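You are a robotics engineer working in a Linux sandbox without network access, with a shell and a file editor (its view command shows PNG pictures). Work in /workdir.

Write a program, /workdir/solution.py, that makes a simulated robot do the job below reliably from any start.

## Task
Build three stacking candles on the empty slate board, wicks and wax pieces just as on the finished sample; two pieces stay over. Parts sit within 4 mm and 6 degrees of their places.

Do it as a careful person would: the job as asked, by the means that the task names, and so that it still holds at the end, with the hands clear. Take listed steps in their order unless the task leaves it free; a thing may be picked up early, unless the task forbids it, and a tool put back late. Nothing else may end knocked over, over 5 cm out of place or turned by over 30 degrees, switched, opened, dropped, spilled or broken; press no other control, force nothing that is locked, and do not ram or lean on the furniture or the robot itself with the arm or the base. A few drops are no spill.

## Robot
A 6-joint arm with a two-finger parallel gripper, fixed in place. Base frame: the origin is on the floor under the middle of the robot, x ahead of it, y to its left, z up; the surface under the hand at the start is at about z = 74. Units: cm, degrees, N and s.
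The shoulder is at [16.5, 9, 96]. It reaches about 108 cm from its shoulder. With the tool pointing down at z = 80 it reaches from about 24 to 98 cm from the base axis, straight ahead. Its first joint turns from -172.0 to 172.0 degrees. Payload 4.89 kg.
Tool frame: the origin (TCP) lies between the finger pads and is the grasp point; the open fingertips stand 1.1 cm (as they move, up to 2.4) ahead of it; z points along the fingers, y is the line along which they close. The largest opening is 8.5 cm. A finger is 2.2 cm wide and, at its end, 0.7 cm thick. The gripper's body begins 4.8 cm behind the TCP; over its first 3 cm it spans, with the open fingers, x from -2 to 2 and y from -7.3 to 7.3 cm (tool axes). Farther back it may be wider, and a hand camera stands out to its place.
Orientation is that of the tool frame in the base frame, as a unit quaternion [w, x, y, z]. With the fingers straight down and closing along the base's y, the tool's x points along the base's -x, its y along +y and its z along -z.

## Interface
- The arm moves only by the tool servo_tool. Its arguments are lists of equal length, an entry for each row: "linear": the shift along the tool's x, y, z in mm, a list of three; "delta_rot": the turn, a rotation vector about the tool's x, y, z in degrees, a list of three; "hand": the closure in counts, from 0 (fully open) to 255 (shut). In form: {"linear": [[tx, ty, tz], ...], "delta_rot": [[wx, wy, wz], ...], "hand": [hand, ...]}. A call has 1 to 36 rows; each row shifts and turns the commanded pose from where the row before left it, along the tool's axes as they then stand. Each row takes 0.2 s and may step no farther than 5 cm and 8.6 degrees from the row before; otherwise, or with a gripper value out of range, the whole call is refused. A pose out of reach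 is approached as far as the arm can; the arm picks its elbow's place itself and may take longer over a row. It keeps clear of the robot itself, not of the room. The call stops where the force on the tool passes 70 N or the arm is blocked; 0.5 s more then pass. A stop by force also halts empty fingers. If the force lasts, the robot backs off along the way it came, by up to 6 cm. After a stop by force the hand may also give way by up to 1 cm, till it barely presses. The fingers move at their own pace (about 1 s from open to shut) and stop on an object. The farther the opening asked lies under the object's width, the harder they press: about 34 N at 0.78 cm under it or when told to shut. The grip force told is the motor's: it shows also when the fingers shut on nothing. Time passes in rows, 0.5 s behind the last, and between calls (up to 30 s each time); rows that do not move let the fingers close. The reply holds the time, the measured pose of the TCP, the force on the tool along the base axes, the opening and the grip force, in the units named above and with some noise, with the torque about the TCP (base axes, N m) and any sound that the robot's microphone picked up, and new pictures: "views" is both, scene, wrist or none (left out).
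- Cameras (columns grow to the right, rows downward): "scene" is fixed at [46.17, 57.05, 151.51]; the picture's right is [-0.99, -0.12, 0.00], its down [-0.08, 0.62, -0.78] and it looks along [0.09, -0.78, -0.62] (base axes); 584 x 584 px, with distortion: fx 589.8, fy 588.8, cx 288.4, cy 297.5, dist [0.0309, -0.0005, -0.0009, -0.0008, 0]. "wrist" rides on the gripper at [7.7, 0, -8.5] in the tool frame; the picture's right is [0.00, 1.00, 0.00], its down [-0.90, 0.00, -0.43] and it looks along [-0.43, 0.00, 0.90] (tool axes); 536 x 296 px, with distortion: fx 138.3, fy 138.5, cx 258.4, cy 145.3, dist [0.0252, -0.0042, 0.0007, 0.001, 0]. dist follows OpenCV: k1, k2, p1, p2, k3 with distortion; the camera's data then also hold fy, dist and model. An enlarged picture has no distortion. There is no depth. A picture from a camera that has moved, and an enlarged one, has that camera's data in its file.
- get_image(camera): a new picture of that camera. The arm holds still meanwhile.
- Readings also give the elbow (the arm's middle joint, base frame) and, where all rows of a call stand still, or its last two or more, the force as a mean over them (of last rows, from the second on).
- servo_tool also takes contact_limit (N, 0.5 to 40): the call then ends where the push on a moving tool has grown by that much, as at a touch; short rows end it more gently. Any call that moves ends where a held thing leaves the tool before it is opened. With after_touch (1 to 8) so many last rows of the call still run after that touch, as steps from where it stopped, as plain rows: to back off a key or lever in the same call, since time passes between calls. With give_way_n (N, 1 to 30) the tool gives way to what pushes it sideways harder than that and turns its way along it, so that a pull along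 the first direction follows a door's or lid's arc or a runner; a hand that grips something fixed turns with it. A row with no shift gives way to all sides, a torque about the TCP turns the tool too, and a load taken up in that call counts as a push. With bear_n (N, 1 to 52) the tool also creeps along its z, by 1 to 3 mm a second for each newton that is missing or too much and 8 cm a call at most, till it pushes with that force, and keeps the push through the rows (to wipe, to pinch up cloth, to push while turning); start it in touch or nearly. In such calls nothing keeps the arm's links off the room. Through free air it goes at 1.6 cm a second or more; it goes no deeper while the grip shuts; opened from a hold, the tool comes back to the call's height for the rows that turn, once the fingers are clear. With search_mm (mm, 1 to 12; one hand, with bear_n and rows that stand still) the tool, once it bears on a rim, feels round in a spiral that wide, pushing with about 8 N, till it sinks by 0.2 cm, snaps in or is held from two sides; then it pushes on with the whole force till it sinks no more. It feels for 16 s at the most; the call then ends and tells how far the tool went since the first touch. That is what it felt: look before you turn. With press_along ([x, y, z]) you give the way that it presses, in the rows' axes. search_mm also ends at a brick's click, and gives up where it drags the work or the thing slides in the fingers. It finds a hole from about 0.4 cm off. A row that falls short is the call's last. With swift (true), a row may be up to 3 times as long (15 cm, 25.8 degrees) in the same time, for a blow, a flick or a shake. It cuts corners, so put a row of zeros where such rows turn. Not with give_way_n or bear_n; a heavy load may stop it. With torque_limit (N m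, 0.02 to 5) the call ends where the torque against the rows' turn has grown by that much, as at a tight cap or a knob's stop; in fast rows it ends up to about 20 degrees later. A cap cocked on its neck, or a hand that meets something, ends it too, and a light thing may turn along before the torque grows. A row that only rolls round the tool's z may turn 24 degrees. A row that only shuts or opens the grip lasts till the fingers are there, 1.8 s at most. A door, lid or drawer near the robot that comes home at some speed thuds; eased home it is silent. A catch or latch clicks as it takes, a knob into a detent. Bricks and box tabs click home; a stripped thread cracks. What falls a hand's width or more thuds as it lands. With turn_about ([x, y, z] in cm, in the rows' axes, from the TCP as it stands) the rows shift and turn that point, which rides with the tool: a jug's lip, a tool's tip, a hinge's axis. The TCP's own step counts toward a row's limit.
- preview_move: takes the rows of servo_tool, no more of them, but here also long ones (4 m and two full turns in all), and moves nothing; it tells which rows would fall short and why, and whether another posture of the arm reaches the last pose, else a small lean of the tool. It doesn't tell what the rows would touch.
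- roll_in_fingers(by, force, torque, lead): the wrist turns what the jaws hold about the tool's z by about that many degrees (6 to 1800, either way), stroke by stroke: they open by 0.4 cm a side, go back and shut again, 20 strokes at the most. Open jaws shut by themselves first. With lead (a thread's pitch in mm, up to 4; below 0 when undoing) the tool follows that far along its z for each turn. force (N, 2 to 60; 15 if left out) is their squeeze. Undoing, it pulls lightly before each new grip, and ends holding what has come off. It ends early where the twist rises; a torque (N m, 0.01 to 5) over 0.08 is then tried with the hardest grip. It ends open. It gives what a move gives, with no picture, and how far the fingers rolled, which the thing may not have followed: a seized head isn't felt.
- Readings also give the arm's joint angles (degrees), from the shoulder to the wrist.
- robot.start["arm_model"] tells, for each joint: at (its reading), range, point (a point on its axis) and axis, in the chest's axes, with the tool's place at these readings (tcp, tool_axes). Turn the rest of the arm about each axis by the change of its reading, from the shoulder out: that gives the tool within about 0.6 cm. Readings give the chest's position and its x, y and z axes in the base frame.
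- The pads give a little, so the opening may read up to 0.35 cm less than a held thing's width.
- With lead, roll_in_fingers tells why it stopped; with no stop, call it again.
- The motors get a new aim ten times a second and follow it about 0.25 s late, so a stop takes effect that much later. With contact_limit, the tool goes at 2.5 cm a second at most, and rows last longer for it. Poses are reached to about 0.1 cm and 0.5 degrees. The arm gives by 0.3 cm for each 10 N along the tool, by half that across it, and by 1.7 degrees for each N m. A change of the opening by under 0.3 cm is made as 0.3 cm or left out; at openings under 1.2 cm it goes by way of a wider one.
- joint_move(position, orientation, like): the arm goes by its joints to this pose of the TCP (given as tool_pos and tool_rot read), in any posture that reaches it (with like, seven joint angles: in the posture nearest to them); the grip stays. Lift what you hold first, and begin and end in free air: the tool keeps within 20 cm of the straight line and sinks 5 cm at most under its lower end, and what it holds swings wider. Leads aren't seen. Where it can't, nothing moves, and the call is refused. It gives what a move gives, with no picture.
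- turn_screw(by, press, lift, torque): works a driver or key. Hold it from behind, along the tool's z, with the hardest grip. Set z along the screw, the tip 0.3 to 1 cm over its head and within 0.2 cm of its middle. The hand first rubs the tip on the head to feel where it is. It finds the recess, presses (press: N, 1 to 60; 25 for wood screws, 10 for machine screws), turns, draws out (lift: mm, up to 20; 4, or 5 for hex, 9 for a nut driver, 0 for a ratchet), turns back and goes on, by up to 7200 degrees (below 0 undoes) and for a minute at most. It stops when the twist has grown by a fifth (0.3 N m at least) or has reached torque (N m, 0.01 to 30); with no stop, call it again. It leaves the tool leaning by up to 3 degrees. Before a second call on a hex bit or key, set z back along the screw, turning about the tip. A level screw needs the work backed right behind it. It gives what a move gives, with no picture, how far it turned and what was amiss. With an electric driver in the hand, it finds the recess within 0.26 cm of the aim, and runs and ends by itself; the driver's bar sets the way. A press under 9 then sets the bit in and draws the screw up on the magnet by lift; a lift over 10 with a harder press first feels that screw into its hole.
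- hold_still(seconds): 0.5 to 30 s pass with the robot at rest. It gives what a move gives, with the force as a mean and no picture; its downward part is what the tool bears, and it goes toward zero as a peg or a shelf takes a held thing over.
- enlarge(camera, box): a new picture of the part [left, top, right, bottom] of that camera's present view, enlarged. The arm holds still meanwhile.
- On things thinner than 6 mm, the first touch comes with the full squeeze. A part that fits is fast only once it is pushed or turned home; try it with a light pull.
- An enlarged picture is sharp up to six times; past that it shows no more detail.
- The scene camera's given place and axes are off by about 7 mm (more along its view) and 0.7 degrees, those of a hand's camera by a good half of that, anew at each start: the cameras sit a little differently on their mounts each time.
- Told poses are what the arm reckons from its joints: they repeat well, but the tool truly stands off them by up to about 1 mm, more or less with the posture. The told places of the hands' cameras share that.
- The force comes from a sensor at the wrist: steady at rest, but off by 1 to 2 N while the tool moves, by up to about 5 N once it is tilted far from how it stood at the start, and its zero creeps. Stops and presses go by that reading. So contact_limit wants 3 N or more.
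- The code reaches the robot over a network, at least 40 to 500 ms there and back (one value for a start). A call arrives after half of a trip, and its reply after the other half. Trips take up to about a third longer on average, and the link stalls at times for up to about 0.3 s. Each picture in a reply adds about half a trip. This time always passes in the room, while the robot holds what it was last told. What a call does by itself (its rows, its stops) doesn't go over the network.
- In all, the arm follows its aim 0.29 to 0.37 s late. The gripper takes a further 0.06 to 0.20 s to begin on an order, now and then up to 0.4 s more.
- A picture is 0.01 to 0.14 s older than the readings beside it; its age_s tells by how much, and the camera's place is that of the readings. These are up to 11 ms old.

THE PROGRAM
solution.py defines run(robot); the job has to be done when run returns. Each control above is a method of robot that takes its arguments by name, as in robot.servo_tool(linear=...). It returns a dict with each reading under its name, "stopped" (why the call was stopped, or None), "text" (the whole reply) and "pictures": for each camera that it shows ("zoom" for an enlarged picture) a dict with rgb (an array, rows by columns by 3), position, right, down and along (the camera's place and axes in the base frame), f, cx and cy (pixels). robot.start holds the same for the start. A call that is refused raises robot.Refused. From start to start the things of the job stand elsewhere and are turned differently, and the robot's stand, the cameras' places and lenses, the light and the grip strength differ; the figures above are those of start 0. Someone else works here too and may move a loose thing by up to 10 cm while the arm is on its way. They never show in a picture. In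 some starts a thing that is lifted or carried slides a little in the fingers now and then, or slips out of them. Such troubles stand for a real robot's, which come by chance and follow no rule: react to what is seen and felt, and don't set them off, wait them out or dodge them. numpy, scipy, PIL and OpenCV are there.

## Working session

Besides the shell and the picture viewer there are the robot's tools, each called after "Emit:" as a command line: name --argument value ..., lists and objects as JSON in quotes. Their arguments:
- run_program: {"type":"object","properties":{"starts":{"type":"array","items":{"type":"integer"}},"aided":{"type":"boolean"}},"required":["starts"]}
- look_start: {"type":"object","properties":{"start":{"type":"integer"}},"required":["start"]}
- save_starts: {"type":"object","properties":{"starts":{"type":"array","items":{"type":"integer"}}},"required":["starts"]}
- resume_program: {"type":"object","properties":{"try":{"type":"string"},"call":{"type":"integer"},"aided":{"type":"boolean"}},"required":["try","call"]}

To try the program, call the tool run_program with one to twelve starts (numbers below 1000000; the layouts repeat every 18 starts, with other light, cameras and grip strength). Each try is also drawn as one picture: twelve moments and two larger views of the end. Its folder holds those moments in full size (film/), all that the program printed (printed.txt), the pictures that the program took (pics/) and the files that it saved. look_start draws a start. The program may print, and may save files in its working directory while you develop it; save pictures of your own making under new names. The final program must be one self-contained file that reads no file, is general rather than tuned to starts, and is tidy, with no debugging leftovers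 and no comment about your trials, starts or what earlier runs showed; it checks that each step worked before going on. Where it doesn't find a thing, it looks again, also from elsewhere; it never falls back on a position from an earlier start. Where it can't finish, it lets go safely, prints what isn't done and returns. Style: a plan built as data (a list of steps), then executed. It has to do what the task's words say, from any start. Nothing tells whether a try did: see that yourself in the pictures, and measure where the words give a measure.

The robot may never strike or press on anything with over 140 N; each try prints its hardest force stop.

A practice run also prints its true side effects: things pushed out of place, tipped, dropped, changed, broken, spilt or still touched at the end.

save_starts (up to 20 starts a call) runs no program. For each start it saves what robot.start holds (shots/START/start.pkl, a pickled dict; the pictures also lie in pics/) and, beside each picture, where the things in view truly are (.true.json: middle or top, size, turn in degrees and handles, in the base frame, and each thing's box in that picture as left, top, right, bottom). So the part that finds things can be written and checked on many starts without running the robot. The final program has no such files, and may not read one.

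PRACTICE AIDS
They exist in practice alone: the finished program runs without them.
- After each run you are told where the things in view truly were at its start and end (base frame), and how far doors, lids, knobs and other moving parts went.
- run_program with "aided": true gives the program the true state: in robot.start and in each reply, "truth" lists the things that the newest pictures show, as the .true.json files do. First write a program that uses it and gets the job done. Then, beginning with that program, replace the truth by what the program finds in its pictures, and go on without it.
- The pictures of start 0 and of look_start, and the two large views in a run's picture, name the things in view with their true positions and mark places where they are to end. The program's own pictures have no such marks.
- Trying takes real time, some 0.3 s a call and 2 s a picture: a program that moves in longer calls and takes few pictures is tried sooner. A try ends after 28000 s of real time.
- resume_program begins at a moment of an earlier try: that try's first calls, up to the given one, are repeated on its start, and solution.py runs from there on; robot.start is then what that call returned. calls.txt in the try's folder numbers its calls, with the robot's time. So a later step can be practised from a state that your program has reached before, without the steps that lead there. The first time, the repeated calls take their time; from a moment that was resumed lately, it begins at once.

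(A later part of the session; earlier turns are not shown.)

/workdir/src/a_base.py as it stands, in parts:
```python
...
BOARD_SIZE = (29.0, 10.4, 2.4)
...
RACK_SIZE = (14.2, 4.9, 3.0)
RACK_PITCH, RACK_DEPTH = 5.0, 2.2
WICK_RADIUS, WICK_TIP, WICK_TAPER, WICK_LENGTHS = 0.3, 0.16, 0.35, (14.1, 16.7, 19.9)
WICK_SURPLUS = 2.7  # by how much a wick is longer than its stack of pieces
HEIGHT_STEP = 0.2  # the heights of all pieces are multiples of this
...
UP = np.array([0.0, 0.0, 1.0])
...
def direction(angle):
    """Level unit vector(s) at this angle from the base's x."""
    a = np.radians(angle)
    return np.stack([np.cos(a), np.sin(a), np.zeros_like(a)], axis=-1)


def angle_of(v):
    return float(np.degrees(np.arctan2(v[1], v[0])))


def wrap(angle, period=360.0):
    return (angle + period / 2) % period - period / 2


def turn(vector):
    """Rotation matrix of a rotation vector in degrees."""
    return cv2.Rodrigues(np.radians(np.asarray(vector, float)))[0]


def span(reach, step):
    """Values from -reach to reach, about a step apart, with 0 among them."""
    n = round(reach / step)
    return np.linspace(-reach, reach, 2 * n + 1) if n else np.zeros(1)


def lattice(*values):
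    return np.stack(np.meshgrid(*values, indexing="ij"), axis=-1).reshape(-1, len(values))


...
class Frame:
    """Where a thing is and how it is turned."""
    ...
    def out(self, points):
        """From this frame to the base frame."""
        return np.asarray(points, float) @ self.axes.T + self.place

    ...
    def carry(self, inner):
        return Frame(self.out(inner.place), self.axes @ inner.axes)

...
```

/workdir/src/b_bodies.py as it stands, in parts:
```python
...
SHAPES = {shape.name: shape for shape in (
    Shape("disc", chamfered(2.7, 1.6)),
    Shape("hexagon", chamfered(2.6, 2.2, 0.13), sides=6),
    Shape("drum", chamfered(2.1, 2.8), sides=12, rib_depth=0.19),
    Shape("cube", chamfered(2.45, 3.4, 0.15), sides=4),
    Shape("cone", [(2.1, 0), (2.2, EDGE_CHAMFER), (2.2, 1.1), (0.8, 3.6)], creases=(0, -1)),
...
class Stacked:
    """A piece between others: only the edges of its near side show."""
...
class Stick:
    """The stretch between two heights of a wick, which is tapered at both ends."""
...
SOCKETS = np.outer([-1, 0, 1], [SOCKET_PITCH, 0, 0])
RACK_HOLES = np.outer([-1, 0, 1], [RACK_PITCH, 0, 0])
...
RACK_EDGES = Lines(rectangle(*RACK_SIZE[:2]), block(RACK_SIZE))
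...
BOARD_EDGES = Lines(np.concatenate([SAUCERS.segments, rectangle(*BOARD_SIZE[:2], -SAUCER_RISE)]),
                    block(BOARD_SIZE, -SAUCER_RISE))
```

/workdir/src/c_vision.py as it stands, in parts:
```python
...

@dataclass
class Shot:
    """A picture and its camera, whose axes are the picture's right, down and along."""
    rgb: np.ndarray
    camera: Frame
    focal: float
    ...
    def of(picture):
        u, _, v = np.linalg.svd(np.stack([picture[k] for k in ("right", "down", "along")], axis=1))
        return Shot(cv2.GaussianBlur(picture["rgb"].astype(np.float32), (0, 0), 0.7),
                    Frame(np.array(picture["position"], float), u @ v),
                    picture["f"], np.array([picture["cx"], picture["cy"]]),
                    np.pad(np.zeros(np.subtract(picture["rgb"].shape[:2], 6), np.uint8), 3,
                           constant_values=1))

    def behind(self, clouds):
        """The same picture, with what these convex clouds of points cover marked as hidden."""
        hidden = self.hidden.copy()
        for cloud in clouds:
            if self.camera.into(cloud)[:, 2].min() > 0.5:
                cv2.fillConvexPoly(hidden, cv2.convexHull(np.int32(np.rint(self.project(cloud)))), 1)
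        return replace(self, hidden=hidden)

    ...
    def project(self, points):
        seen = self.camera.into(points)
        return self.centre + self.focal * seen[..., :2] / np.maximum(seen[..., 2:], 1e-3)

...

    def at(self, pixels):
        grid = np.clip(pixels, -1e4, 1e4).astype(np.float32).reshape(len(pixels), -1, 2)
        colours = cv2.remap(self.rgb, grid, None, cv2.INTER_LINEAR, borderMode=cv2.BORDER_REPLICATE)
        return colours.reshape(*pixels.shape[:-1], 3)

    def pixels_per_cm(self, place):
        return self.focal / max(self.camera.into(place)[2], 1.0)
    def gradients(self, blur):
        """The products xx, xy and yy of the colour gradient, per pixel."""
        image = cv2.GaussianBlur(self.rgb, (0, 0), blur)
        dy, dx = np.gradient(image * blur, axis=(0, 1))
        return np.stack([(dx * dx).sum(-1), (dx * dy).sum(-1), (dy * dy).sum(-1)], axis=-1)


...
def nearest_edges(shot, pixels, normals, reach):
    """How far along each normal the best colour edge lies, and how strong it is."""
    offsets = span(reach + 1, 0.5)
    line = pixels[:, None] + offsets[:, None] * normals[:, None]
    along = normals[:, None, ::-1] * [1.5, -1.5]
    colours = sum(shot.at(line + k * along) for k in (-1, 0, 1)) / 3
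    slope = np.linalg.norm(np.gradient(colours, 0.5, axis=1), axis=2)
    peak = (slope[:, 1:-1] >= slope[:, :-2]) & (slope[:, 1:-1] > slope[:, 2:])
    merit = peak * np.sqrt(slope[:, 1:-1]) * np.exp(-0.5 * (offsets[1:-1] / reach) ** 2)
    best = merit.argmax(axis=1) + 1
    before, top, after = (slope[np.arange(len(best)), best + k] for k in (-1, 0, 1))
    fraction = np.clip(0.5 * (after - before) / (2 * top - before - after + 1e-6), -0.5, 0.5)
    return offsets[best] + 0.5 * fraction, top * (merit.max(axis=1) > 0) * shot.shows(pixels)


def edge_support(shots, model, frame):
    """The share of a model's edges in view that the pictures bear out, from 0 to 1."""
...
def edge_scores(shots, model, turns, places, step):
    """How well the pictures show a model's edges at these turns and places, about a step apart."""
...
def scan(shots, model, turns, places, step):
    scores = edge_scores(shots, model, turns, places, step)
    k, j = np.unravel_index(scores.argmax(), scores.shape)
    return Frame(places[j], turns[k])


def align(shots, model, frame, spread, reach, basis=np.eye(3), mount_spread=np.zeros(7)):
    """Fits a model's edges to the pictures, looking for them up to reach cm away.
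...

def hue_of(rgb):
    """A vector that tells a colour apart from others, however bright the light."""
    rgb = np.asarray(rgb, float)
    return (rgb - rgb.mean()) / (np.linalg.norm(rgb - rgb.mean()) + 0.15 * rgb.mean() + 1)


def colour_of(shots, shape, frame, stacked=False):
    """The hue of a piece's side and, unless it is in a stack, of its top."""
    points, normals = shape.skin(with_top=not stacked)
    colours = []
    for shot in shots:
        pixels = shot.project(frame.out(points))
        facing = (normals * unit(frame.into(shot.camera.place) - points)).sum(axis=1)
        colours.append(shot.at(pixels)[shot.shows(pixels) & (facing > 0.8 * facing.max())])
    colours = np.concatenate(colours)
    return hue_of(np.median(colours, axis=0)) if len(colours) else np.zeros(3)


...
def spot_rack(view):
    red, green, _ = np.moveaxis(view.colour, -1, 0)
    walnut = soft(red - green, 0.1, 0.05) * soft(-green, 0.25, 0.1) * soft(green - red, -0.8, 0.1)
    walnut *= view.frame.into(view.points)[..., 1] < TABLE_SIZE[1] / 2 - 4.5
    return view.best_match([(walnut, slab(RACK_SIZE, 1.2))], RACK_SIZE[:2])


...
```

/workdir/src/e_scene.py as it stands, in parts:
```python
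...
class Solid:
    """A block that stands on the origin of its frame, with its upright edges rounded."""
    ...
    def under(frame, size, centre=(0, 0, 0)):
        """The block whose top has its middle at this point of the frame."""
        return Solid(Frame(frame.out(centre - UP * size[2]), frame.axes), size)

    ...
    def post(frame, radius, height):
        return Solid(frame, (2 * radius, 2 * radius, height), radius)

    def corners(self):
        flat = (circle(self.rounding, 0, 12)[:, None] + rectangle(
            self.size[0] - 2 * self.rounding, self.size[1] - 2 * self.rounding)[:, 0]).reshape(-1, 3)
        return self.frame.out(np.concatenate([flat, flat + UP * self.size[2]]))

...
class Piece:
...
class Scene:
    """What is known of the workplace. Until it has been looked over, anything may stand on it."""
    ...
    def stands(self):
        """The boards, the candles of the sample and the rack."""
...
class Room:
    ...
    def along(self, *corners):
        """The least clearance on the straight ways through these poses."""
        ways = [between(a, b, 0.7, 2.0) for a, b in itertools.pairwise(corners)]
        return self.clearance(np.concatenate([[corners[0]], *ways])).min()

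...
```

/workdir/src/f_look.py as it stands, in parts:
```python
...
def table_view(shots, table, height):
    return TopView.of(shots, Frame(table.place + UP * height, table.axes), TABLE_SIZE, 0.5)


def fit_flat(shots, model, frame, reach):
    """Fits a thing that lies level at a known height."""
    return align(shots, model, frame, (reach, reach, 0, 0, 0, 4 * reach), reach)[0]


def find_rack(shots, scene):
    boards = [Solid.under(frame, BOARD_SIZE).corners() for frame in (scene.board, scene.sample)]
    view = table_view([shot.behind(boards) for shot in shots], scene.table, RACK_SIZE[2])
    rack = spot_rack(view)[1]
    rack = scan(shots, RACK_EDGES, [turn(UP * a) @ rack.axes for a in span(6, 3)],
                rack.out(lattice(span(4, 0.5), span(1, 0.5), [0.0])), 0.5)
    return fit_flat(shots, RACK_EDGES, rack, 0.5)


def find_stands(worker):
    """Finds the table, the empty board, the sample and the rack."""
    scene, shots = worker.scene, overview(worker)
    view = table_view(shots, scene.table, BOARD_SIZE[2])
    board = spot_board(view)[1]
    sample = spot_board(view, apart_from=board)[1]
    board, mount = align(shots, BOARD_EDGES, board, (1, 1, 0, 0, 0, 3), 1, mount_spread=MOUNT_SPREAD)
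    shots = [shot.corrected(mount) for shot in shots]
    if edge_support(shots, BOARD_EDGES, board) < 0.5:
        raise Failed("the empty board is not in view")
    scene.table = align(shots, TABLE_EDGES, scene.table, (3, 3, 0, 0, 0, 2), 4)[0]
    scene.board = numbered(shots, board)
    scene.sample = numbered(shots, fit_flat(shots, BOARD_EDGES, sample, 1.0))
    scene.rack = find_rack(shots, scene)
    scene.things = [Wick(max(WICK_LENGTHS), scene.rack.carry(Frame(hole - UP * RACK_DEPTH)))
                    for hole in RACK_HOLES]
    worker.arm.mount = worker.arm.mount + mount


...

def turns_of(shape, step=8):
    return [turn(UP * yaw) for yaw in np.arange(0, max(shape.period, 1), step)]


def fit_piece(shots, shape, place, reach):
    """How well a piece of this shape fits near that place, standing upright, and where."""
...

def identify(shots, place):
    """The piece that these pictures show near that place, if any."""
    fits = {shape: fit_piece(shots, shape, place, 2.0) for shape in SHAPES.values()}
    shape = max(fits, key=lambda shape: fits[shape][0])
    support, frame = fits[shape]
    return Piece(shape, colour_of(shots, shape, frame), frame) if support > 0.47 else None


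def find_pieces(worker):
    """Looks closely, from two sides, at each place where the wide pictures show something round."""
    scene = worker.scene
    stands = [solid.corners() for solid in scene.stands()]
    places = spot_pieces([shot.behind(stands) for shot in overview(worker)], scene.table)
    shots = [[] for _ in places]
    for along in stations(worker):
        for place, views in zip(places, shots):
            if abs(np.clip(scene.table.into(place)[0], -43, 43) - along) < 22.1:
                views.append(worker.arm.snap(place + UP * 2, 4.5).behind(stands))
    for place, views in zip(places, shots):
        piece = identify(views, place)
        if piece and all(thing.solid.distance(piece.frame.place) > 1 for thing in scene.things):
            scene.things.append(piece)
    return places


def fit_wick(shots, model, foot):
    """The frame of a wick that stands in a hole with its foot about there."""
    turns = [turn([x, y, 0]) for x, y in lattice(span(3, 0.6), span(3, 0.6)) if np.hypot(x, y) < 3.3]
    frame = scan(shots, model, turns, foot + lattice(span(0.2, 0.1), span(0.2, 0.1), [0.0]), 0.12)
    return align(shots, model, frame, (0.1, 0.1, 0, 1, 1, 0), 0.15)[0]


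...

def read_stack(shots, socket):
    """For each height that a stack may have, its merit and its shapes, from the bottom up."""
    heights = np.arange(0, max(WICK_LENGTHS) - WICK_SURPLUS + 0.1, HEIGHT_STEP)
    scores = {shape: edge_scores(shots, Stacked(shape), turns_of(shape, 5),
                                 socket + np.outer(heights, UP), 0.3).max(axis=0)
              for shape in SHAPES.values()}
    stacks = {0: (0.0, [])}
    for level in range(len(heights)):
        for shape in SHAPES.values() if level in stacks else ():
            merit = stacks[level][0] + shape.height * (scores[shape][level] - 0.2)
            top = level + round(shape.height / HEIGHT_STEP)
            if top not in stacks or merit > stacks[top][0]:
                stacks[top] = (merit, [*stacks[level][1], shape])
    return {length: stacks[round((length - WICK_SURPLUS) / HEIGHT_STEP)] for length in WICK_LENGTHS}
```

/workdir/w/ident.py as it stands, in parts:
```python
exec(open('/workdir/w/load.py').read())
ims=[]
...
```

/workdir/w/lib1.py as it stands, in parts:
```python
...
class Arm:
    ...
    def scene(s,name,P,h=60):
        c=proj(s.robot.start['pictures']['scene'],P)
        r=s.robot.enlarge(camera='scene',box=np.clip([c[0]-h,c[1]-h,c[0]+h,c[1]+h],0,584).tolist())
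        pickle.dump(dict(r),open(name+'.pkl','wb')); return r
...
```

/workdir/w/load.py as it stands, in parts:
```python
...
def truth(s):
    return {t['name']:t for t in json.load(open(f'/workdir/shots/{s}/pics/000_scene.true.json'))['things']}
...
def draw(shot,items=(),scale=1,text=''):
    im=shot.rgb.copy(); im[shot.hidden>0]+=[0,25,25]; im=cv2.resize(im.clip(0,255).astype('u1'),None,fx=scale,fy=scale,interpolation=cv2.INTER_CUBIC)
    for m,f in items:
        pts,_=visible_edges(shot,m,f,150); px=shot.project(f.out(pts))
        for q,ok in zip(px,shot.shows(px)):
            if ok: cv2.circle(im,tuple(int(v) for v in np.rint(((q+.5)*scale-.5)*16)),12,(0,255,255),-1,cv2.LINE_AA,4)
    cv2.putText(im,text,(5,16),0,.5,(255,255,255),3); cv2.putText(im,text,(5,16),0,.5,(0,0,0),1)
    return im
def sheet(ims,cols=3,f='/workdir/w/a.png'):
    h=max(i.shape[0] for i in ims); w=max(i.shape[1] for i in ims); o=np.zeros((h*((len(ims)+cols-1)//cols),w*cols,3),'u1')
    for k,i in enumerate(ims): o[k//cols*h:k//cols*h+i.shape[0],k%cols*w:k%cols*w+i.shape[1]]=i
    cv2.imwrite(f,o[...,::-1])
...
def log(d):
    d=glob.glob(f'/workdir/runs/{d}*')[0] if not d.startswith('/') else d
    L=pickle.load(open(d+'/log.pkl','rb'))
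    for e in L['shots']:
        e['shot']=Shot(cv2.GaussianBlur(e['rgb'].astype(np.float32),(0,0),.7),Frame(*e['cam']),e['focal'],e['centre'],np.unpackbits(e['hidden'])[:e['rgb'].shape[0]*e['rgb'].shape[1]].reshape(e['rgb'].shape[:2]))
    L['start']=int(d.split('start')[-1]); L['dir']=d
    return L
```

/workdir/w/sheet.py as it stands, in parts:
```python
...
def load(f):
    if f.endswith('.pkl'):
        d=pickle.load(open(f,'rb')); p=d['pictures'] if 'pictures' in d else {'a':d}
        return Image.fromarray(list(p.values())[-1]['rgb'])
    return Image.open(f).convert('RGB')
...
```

```bash
cd /workdir; cat >> w/load.py <<'E'
def scene_of(L):
    X={k:Frame(*v) for k,v in L['extra'].items() if k in('table','board','sample','rack')}; return Scene(X['table'],X['board'],X['sample'],X['rack'])
def tagged(L,t): return [e['shot'] for e in L['shots'] if e['tag']==t]
E
cat > w/t.py <<'E'
exec(open('/workdir/w/load.py').read())
ims=[]
for d in sorted(glob.glob('/workdir/runs/011*')):
    L=log(d); sc=scene_of(L); S=tagged(L,'sample'); T=truth(L['start']%18); t=time.time()
    posts=[s.corners() for s in sc.stands()[3:]]
    sm=fit_flat([s.behind([Solid.post(sc.sample.carry(Frame(k)),2.6,17).corners() for k in SOCKETS]) for s in S[::4]],BOARD_EDGES,sc.sample,.5)
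    print(L['start'],sm.place-sc.sample.place,round(sm.yaw-sc.sample.yaw,1))
    for k in range(3):
        R=read_stack(S[1+k::4],sm.out(SOCKETS[k])); o=sorted(R,key=lambda l:-R[l][0])
        print('  ',[(l,round(R[l][0],1)) for l in o],[s.name for s in R[o[0]][1]])
    print('  ',round(time.time()-t,1))
    W=tagged(L,'rack'); rk=fit_flat(W[::4],RACK_EDGES,sc.rack,.4)
    for k in range(3):
        f=fit_wick(W[1+k::4],Stick(20,2.5,13.5),rk.out(RACK_HOLES[k]-UP*RACK_DEPTH))
        sup=[edge_support(W[1+k::4],Stick(l,l-2.2,l),f) for l in WICK_LENGTHS]
        tr=min([t for n,t in T.items() if 'wick' in n],key=lambda t:np.linalg.norm(t['centre'][:2]-f.place[:2]))
        print('   wick',tr['name'],f.out(UP*tr['size'][2]/2)-tr['centre'],round(f.tilt,1),np.array(sup))
    if L['start'] in(4,13): ims+=[draw(s,[(BOARD_EDGES,sm)]) for s in S[:3]]+[draw(s) for s in tagged(L,'ribs')]
    if L['start']==4:
        for n,t in T.items():
            if 'wax' in n and min(np.linalg.norm(x[2][:2]-t['centre'][:2]) for x in L['extra']['things'])>.3: print('MISS',n,np.linalg.norm(L['extra']['P'][:,:2]-t['centre'][:2],axis=1).min())
sheet(ims,3)
E
python w/t.py
```

```text
0 [0.05 0.25 0.  ] 0.2
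   [(14.1, np.float64(4.3)), (19.9, np.float64(3.3)), (16.7, np.float64(2.0))] ['disc', 'cube', 'drum', 'cone']
   [(19.9, np.float64(5.1)), (16.7, np.float64(2.0)), (14.1, np.float64(1.1))] ['cube', 'ball', 'drum', 'cube', 'ball']
   [(16.7, np.float64(4.3)), (19.9, np.float64(3.7)), (14.1, np.float64(1.6))] ['hexagon', 'hexagon', 'disc', 'hexagon', 'hexagon', 'cone']
   2.0
   wick medium wooden wick [ 0.01  0.01 -0.06] 2.3 [0.74 0.81 0.27]
   wick short wooden wick [ 0.04  0.01 -0.05] 2.1 [0.83 0.24 0.08]
   wick long wooden wick [ 0.01 -0.    0.04] 2.4 [0.76 0.77 0.85]
11 [0.14 0.26 0.  ] 0.0
   [(14.1, np.float64(3.7)), (19.9, np.float64(2.8)), (16.7, np.float64(1.8))] ['disc', 'cube', 'drum', 'cone']
   [(19.9, np.float64(4.9)), (16.7, np.float64(2.3)), (14.1, np.float64(1.1))] ['cube', 'ball', 'drum', 'cube', 'ball']
   [(16.7, np.float64(4.2)), (19.9, np.float64(3.6)), (14.1, np.float64(1.7))] ['hexagon', 'hexagon', 'disc', 'hexagon', 'hexagon', 'cone']
   1.6
   wick medium wooden wick [ 0.   -0.1  -0.06] 2.2 [0.77 0.87 0.18]
   wick short wooden wick [-0.05 -0.04 -0.06] 2.2 [0.94 0.2  0.15]
   wick long wooden wick [ 0.   -0.1   0.04] 2.3 [0.74 0.75 0.86]
13 [-0.03 -0.05  0.  ] 0.0
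   [(14.1, np.float64(4.1)), (19.9, np.float64(3.1)), (16.7, np.float64(2.0))] ['disc', 'cube', 'drum', 'cone']
   [(19.9, np.float64(5.0)), (16.7, np.float64(2.3)), (14.1, np.float64(1.1))] ['cube', 'ball', 'drum', 'cube', 'ball']
   [(16.7, np.float64(4.2)), (19.9, np.float64(3.7)), (14.1, np.float64(1.6))] ['hexagon', 'hexagon', 'disc', 'hexagon', 'hexagon', 'cone']
   1.5
   wick medium wooden wick [ 0.04 -0.13 -0.06] 2.1 [0.75 0.92 0.2 ]
   wick short wooden wick [ 0.07 -0.1  -0.05] 1.9 [0.93 0.18 0.03]
   wick long wooden wick [ 0.07 -0.12  0.04] 2.3 [0.74 0.77 0.87]
1835 [0.45 0.2  0.  ] -0.1
   [(14.1, np.float64(4.0)), (19.9, np.float64(3.0)), (16.7, np.float64(2.7))] ['disc', 'cube', 'drum', 'cone']
   [(19.9, np.float64(4.5)), (16.7, np.float64(2.8)), (14.1, np.float64(1.3))] ['cube', 'ball', 'drum', 'cube', 'ball']
   [(16.7, np.float64(3.8)), (19.9, np.float64(3.2)), (14.1, np.float64(1.6))] ['drum', 'disc', 'disc', 'hexagon', 'hexagon', 'cone']
   1.6
   wick medium wooden wick [-0.57  0.03 -0.06] 2.2 [0.55 0.51 0.11]
   wick short wooden wick [-0.6   0.05 -0.05] 1.6 [0.58 0.17 0.14]
   wick long wooden wick [-0.68  0.13  0.04] 2.5 [0.55 0.5  0.31]
4 [0.36 0.39 0.  ] -0.6
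   [(14.1, np.float64(4.3)), (19.9, np.float64(3.3)), (16.7, np.float64(2.1))] ['disc', 'cube', 'drum', 'cone']
   [(19.9, np.float64(4.8)), (16.7, np.float64(2.6)), (14.1, np.float64(1.2))] ['cube', 'ball', 'drum', 'cube', 'ball']
   [(16.7, np.float64(3.8)), (19.9, np.float64(3.2)), (14.1, np.float64(1.6))] ['disc', 'disc', 'disc', 'cube', 'hexagon', 'cone']
   1.7
   wick medium wooden wick [ 0.    0.13 -0.06] 2.6 [0.43 0.23 0.04]
   wick short wooden wick [-0.01  0.1  -0.06] 2.5 [0.63 0.16 0.03]
   wick long wooden wick [-0.58  0.3   0.04] 3.0 [0.38 0.18 0.21]
MISS red ribbed wax drum 0.47705974543905283
8 [ 0.34 -0.12  0.  ] 1.7
   [(14.1, np.float64(3.9)), (19.9, np.float64(2.9)), (16.7, np.float64(2.4))] ['disc', 'cube', 'drum', 'cone']
   [(19.9, np.float64(4.1)), (16.7, np.float64(2.2)), (14.1, np.float64(0.9))] ['cube', 'ball', 'drum', 'cube', 'ball']
   [(16.7, np.float64(3.6)), (19.9, np.float64(3.0)), (14.1, np.float64(1.2))] ['drum', 'disc', 'disc', 'hexagon', 'hexagon', 'cone']
   1.7
   wick medium wooden wick [ 0.04  0.04 -0.06] 2.4 [0.65 0.62 0.16]
   wick short wooden wick [ 0.04  0.01 -0.05] 1.9 [0.91 0.07 0.15]
   wick long wooden wick [ 0.07 -0.01  0.04] 2.4 [0.74 0.76 0.91]
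```

View /workdir/w/a.png

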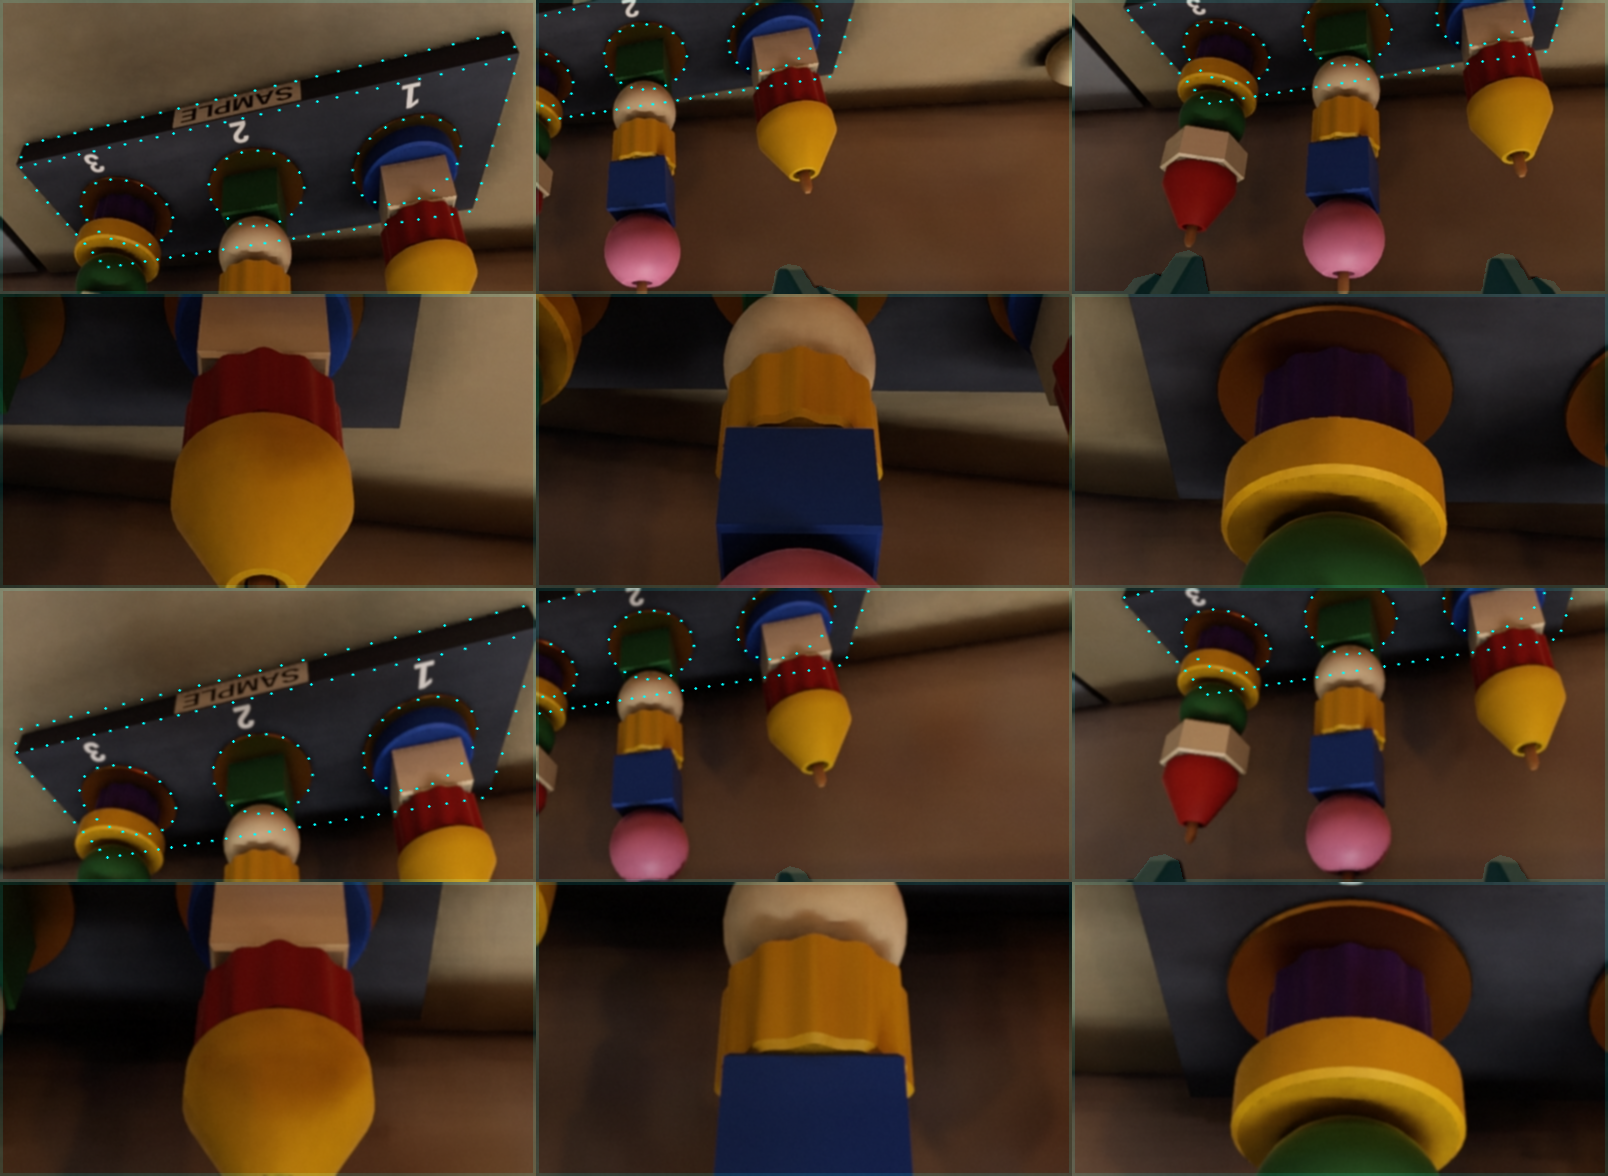

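```bash
cd /workdir; cat > w/t.py <<'E'
exec(open('/workdir/w/load.py').read())
ims=[]
for d in ('011_start1835','011_start4'):
    L=log(d); sc=scene_of(L); T=truth(L['start']%18)
    W=tagged(L,'rack'); rk=fit_flat(W[::4],RACK_EDGES,sc.rack,.4); print(sc.rack.place-T['short wooden wick']['centre'],rk.place-T['short wooden wick']['centre'],sc.rack.yaw,rk.yaw)
    ims+=[draw(s,[(RACK_EDGES,rk)]) for s in W[::4]]+[draw(W[3],[(Stick(20,2.5,20),Frame(rk.out(RACK_HOLES[2]-UP*2.2)))])]
p=min(L['extra']['P'],key=lambda p:np.linalg.norm(p[:2]-T['red ribbed wax drum']['centre'][:2]))
S=[e['shot'] for e in L['shots'] if e['tag']=='pieces' and e['target'].shape==(3,) and np.linalg.norm(e['target']-p-UP*2)<.01]
F={n:fit_piece(S,sh,p,2) for n,sh in SHAPES.items()}; print({n:round(F[n][0],2) for n in F})
ims+=[draw(s,[(SHAPES['drum'],F['drum'][1])]) for s in S]
sheet(ims,3)
E
python w/t.py
```

```text
[-0.82  0.11 -4.9 ] [-0.91 -0.06 -4.9 ] -44.045482138454815 -43.65833080354738
[-0.44  0.14 -4.9 ] [-0.6   0.03 -4.9 ] -52.87822989059217 -52.44748554992946
{'disc': 0.2, 'hexagon': 0.25, 'drum': 0.47, 'cube': 0.23, 'cone': 0.21, 'ball': 0.24}
```

View /workdir/w/a.png

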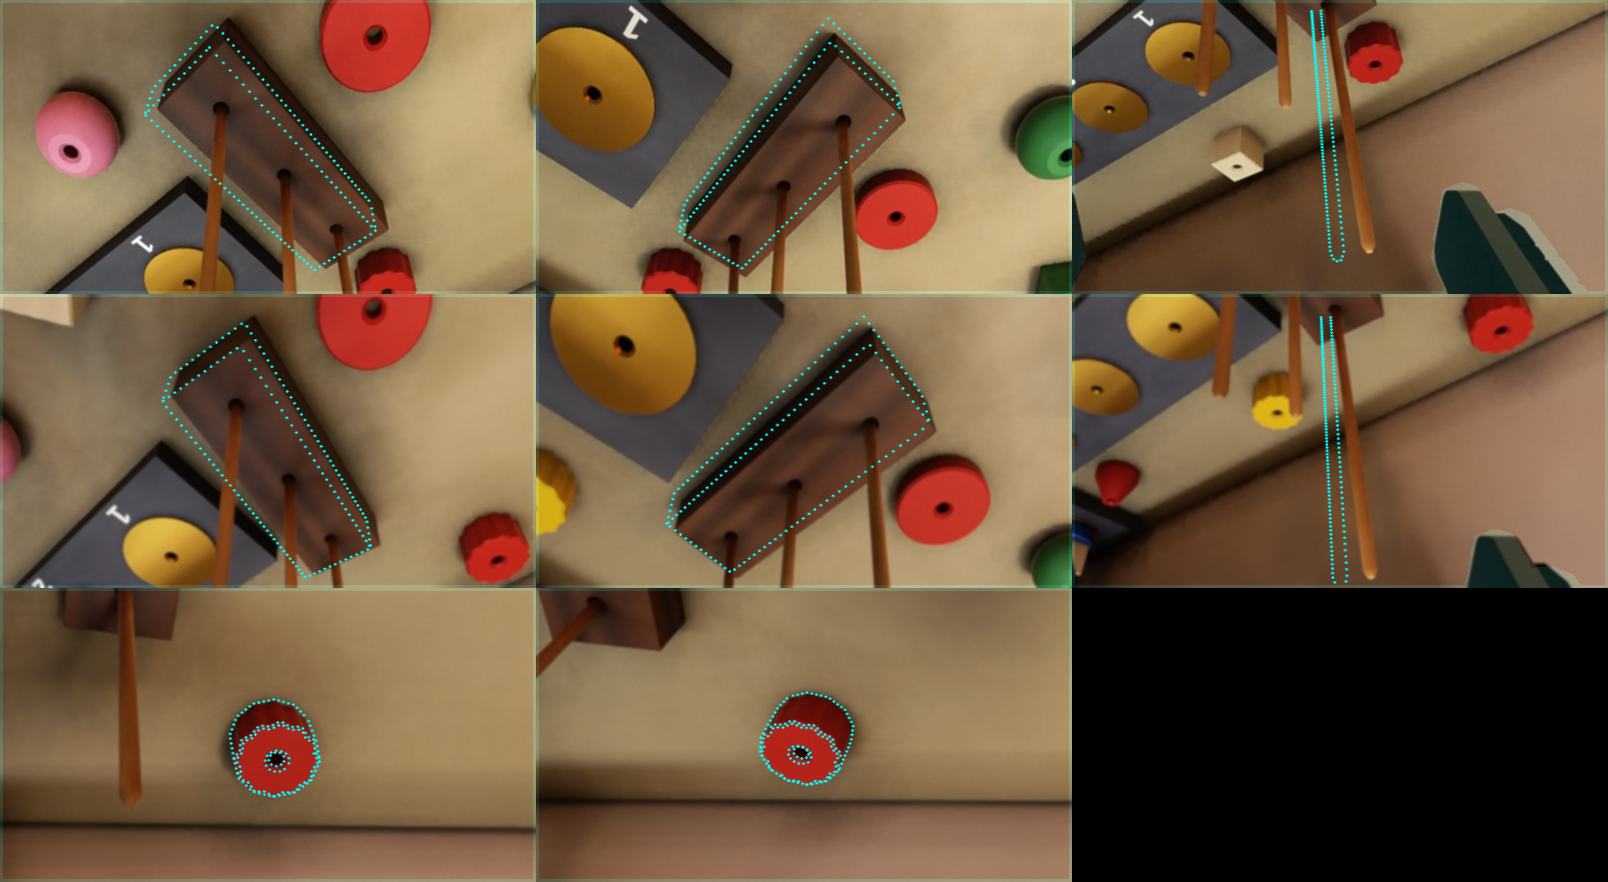

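```bash
cd /workdir; python - <<'E'
p='/workdir/src/c_vision.py'; s=open(p).read()
s=s.replace('''    def at(self, pixels):
        grid = np.clip(pixels, -1e4, 1e4).astype(np.float32).reshape(len(pixels), -1, 2)
        colours = cv2.remap(self.rgb, grid, None, cv2.INTER_LINEAR, borderMode=cv2.BORDER_REPLICATE)
        return colours.reshape(*pixels.shape[:-1], 3)

''','')
s=s.replace('''@dataclass
class Shot:
    """A picture and its camera, whose axes are the picture's right, down and along."""
    rgb: np.ndarray
''','''def read_at(image, pixels):
    grid = np.clip(pixels, -1e4, 1e4).astype(np.float32).reshape(len(pixels), -1, 2)
    values = cv2.remap(image, grid, None, cv2.INTER_LINEAR, borderMode=cv2.BORDER_REPLICATE)
    return values.reshape(*pixels.shape[:-1], 3)


def tones_of(rgb):
    """The picture with its shadows lifted, so that edges in them count as well."""
    return np.float32(20 * np.sqrt(rgb * 160 / max(np.percentile(rgb, 90), 60) + 12))


@dataclass
class Shot:
    """A picture and its camera, whose axes are the picture's right, down and along."""
    rgb: np.ndarray
    tones: np.ndarray
''')
a=s.index("        return Shot(cv2.GaussianBlur(picture"); b=s.index("    def behind(self")
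s=s[:a]+'''        rgb = cv2.GaussianBlur(picture["rgb"].astype(np.float32), (0, 0), 0.7)
        rim = np.pad(np.zeros(np.subtract(rgb.shape[:2], 6), np.uint8), 3, constant_values=1)
        return Shot(rgb, tones_of(rgb), Frame(np.array(picture["position"], float), u @ v),
                    picture["f"], np.array([picture["cx"], picture["cy"]]), rim)

'''+s[b:]
s=s.replace("cv2.GaussianBlur(self.rgb, (0, 0), blur)","cv2.GaussianBlur(self.tones, (0, 0), blur)")
s=s.replace("shot.at(line + k * along)","read_at(shot.tones, line + k * along)").replace("shot.at(pixels)","read_at(shot.rgb, pixels)")
s=s.replace('''    rgb = np.asarray(rgb, float)
    return (rgb - rgb.mean()) / (np.linalg.norm(rgb - rgb.mean()) + 0.15 * rgb.mean() + 1)
''','''    grey = np.mean(rgb, axis=-1, keepdims=True)
    return (rgb - grey) / (np.linalg.norm(rgb - grey, axis=-1, keepdims=True) + 0.15 * grey + 1)
''')
s=s.replace('''def hue_of(rgb):''','''def locate(shots, model, frame, reach, swing):
    """Finds a level thing that is up to reach cm and swing degrees off from this frame."""
    extent, step = abs(model.edges(UP * 50 + 20)[..., :2]).max(), np.inf
    while step > 0.2:
        step = max(reach / 5, 0.12)
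        yaw_step = np.degrees(1.3 * step / extent)
        frame = scan(shots, model, [turn(UP * yaw) @ frame.axes for yaw in span(swing, yaw_step)],
                     frame.place + lattice(span(reach, step), span(reach, step), [0.0]), step)
        reach, swing = 1.5 * step, min(swing, 1.2 * yaw_step)
    return align(shots, model, frame, (0.3, 0.3, 0, 0, 0, 2 * swing), 0.2)[0]


def hue_of(rgb):''')
open(p,'w').write(s)

p='/workdir/src/f_look.py'; s=open(p).read()
a=s.index("def fit_flat"); b=s.index("def find_stands")
s=s[:a]+'''def find_rack(shots, scene):
    boards = [Solid.under(frame, BOARD_SIZE).corners() for frame in (scene.board, scene.sample)]
    view = table_view([shot.behind(boards) for shot in shots], scene.table, RACK_SIZE[2])
    return locate(shots, RACK_EDGES, spot_rack(view)[1], 3.0, 6)


'''+s[b:]
s=s.replace("fit_flat(shots, BOARD_EDGES, sample, 1.0)","locate(shots, BOARD_EDGES, sample, 1.5, 3)")
a=s.index("def turns_of"); b=s.index("def identify")
s=s[:a]+s[b:]
a=s.index("    fits = {shape: fit_piece"); b=s.index("def find_pieces")
s=s[:a]+'''    frames = {shape: locate(shots, shape, Frame(place), 2.0, shape.period / 2)
              for shape in SHAPES.values()}
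    supports = {shape: edge_support(shots, shape, frame) for shape, frame in frames.items()}
    *_, second, shape = sorted(supports, key=supports.get)
    if supports[shape] < max(0.42, 1.2 * supports[second]):
        return None
    return Piece(shape, colour_of(shots, shape, frames[shape]), frames[shape])


'''+s[b:]
a=s.index("def read_stack")
s=s[:a]+'''def read_stack(shot, socket):
    """For each length of wick, the stack of shapes that explains the picture best, and how well.

    A piece should show its edges and be of one colour, which differs from the one below.
    """
    heights = np.arange(0, max(WICK_LENGTHS) - WICK_SURPLUS + 0.1, HEIGHT_STEP)
    places = socket + np.outer(heights, UP)
    edges = {shape: edge_scores([shot], Stacked(shape), [
        turn(UP * yaw) for yaw in span(shape.period / 2, 5)], places, 0.3).max(axis=0)
        for shape in SHAPES.values()}
    front = direction(angle_of(shot.camera.place - socket) + span(24, 6)) * 2.0 + UP * HEIGHT_STEP / 2
    hues = hue_of(np.median(read_at(shot.rgb, shot.project(places[:, None] + front)), axis=1))
    stacks = {0: (0.0, [], None)}
    for level, shape in itertools.product(range(len(heights)), SHAPES.values()):
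        top = level + round(shape.height / HEIGHT_STEP)
        if level in stacks and top < len(heights):
            merit, shapes, below = stacks[level]
            hue = np.median(hues[level:top], axis=0)
            merit += shape.height * (edges[shape][level] - 0.3)
            merit -= HEIGHT_STEP * np.minimum(np.linalg.norm(hues[level:top] - hue, axis=1), 0.6).sum()
            merit += 0 if below is None else 2 * min(np.linalg.norm(hue - below) - 0.3, 0)
            if top not in stacks or merit > stacks[top][0]:
                stacks[top] = (merit, [*shapes, shape], hue)
    return {length: stacks[round((length - WICK_SURPLUS) / HEIGHT_STEP)][:2]
            for length in WICK_LENGTHS}
'''
open(p,'w').write(s)
p='/workdir/w/load.py'; s=open(p).read()
s=s.replace("e['shot']=Shot(cv2.GaussianBlur(e['rgb'].astype(np.float32),(0,0),.7),Frame","_r=cv2.GaussianBlur(e['rgb'].astype(np.float32),(0,0),.7); e['shot']=Shot(_r,tones_of(_r),Frame")
open(p,'w').write(s)
E
cat > w/t.py <<'E'
exec(open('/workdir/w/load.py').read())
for d in sorted(glob.glob('/workdir/runs/011*')):
    L=log(d); sc=scene_of(L); S=tagged(L,'sample'); T=truth(L['start']%18); t=time.time()
    sm=locate([s.behind([Solid.post(sc.sample.carry(Frame(k)),2.6,17).corners() for k in SOCKETS]) for s in S[::4]],BOARD_EDGES,sc.sample,1,3)
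    print(L['start'],sm.place-sc.sample.place,round(sm.yaw-sc.sample.yaw,1))
    for k in range(3):
        R=read_stack(S[1+k],sm.out(SOCKETS[k])); o=sorted(R,key=lambda l:-R[l][0])
        print('  ',o,np.array([R[l][0] for l in o]),[s.name for s in R[o[0]][1]])
    print('   ribs',[round(wrap(locate([s],Stacked(SHAPES['drum']),sm.carry(Frame(SOCKETS[k]+UP*z)),.2,15).yaw-sm.yaw,30),1) for s,k,z in zip(tagged(L,'ribs'),range(3),(5,7.2,0))])
    W=tagged(L,'rack'); rk=locate(W[::4],RACK_EDGES,sc.rack,1.5,4)
    for k in range(3):
        f=fit_wick(W[1+k::4],Stick(20,2.5,13.5),rk.out(RACK_HOLES[k]-UP*RACK_DEPTH))
        sup=[edge_support(W[1+k::4],Stick(l,l-2.2,l),f) for l in WICK_LENGTHS]
        tr=min([t for n,t in T.items() if 'wick' in n],key=lambda t:np.linalg.norm(t['centre'][:2]-f.place[:2]))
        print('   wick',tr['name'][:5],f.out(UP*tr['size'][2]/2)-tr['centre'],round(f.tilt,1),np.array(sup),end='')
    print(); out=[]
    for p in L['extra']['P']:
        S=[e['shot'] for e in L['shots'] if e['tag']=='pieces' and e['target'].shape==(3,) and np.linalg.norm(e['target']-p-UP*2)<.01]
        F={n:edge_support(S,sh,locate(S,sh,Frame(p),2,sh.period/2)) for n,sh in SHAPES.items()}; o=sorted(F,key=lambda n:-F[n]); out.append(f'{o[0][:2]}{F[o[0]]*100:.0f}/{F[o[1]]*100:.0f}')
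    print('  ',*out,round(time.time()-t))
E
python w/t.py
```

```text
0 [-0.01  0.43  0.  ] 0.1
   [14.1, 19.9, 16.7] [3.55 0.95 0.34] ['disc', 'cube', 'drum', 'cone']
   [19.9, 16.7, 14.1] [ 1.86  0.12 -1.41] ['cube', 'ball', 'drum', 'cube', 'ball']
   [16.7, 19.9, 14.1] [ 1.92  0.36 -1.24] ['hexagon', 'drum', 'disc', 'disc', 'hexagon', 'cone']
   ribs [-0.4, -0.1, 0.4]
   wick mediu [ 0.02  0.02 -0.06] 2.2 [0.74 0.8  0.26]   wick short [ 0.04  0.01 -0.06] 2.2 [0.82 0.26 0.09]   wick long  [ 0.01 -0.    0.04] 2.4 [0.77 0.73 0.85]
   co79/31 ba74/32 co85/29 ba71/38 dr61/37 di65/29 di66/35 dr65/28 dr63/36 cu79/32 he69/36 di70/25 ba66/41 cu87/34 ba88/37 cu78/31 cu30/25 30
11 [0.   0.43 0.  ] 0.1
   [14.1, 16.7, 19.9] [3.   0.8  0.49] ['disc', 'cube', 'drum', 'cone']
   [19.9, 16.7, 14.1] [ 1.46  0.69 -1.17] ['cube', 'ball', 'drum', 'cube', 'ball']
   [16.7, 19.9, 14.1] [ 1.54  0.17 -1.08] ['hexagon', 'drum', 'disc', 'disc', 'hexagon', 'cone']
   ribs [1.0, 0.8, 0.1]
   wick mediu [-0.01 -0.09 -0.06] 2.3 [0.72 0.86 0.23]   wick short [-0.05 -0.03 -0.06] 2.2 [0.92 0.21 0.16]   wick long  [ 0.01 -0.09  0.04] 2.3 [0.71 0.75 0.85]
   co74/39 ba82/33 co93/37 ba79/35 dr69/34 dr70/39 di76/30 dr62/33 he74/35 di63/25 di70/28 cu76/34 ba88/37 cu76/36 ba88/36 cu73/31 co33/31 26
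13 [-0.2  0.1  0. ] -0.1
   [14.1, 19.9, 16.7] [3.11 0.55 0.53] ['disc', 'cube', 'drum', 'cone']
   [19.9, 16.7, 14.1] [ 1.93  0.55 -1.03] ['cube', 'ball', 'drum', 'cube', 'ball']
   [16.7, 19.9, 14.1] [ 1.82  0.23 -0.96] ['hexagon', 'drum', 'disc', 'disc', 'hexagon', 'cone']
   ribs [0.4, 0.3, 0.1]
   wick mediu [ 0.03 -0.12 -0.06] 2.1 [0.7  0.86 0.2 ]   wick short [ 0.08 -0.09 -0.05] 1.9 [0.89 0.19 0.03]   wick long  [ 0.07 -0.11  0.04] 2.2 [0.72 0.75 0.6 ]
   co78/27 ba57/28 co81/28 ba63/31 dr60/32 dr59/28 dr59/34 ba70/33 di69/22 di63/24 cu68/26 he59/29 di64/25 ba63/33 cu71/31 cu60/26 co26/24 27
1835 [0.45 0.2  0.  ] -0.0
   [14.1, 19.9, 16.7] [2.93 0.55 0.46] ['disc', 'cube', 'drum', 'cone']
   [19.9, 16.7, 14.1] [ 1.44  0.59 -1.05] ['cube', 'ball', 'drum', 'cube', 'ball']
   [16.7, 19.9, 14.1] [ 1.42 -0.2  -1.31] ['drum', 'hexagon', 'disc', 'disc', 'hexagon', 'cone']
   ribs [-0.7, 0.8, 9.5]
   wick mediu [-0.    0.06 -0.06] 2.5 [0.69 0.68 0.09]   wick short [-0.   -0.01 -0.05] 1.9 [0.89 0.15 0.13]   wick long  [-0.01 -0.    0.04] 2.5 [0.7  0.77 0.63]
   co73/32 ba62/32 co92/33 ba85/33 dr66/31 dr67/31 dr57/33 di76/26 cu77/30 di72/22 he76/37 di72/22 cu71/32 ba92/37 cu72/30 ba70/35 24
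4 [0.23 0.39 0.  ] 0.0
   [14.1, 16.7, 19.9] [3.03 0.65 0.42] ['disc', 'cube', 'drum', 'cone']
   [19.9, 16.7, 14.1] [ 1.61  0.47 -1.09] ['cube', 'ball', 'drum', 'cube', 'ball']
   [16.7, 19.9, 14.1] [ 1.48 -0.17 -0.74] ['hexagon', 'hexagon', 'disc', 'hexagon', 'hexagon', 'cone']
   ribs [-12.7, -0.3, 0.2]
   wick mediu [ 0.03  0.09 -0.05] 1.8 [0.56 0.6  0.05]   wick short [ 0.08  0.14 -0.05] 1.9 [0.72 0.22 0.02]   wick long  [0.07 0.18 0.04] 2.0 [0.63 0.66 0.56]
   co64/26 dr49/30 ba71/31 co81/24 ba74/38 dr44/23 di67/24 di61/20 dr62/32 di63/22 ba79/32 he71/28 cu78/28 ba79/30 cu78/28 cu66/24 co65/23 cu26/20 25
8 [ 0.41 -0.05  0.  ] 1.8
   [14.1, 19.9, 16.7] [3.52 1.07 0.45] ['disc', 'cube', 'drum', 'cone']
   [19.9, 16.7, 14.1] [ 2.06  0.56 -0.94] ['cube', 'ball', 'drum', 'cube', 'ball']
   [16.7, 19.9, 14.1] [ 1.83  0.07 -1.15] ['hexagon', 'drum', 'disc', 'disc', 'hexagon', 'cone']
   ribs [-6.3, -0.4, -0.1]
   wick mediu [ 0.04  0.04 -0.06] 2.2 [0.65 0.8  0.21]   wick short [ 0.05  0.   -0.05] 1.8 [0.91 0.07 0.2 ]   wick long  [ 0.07 -0.    0.04] 2.4 [0.72 0.76 0.9 ]
   co87/32 co87/33 ba83/38 ba73/31 dr65/29 di70/26 ba81/37 di72/28 dr65/28 dr65/37 he84/37 di73/24 cu75/28 cu81/34 ba90/38 cu77/33 28
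```

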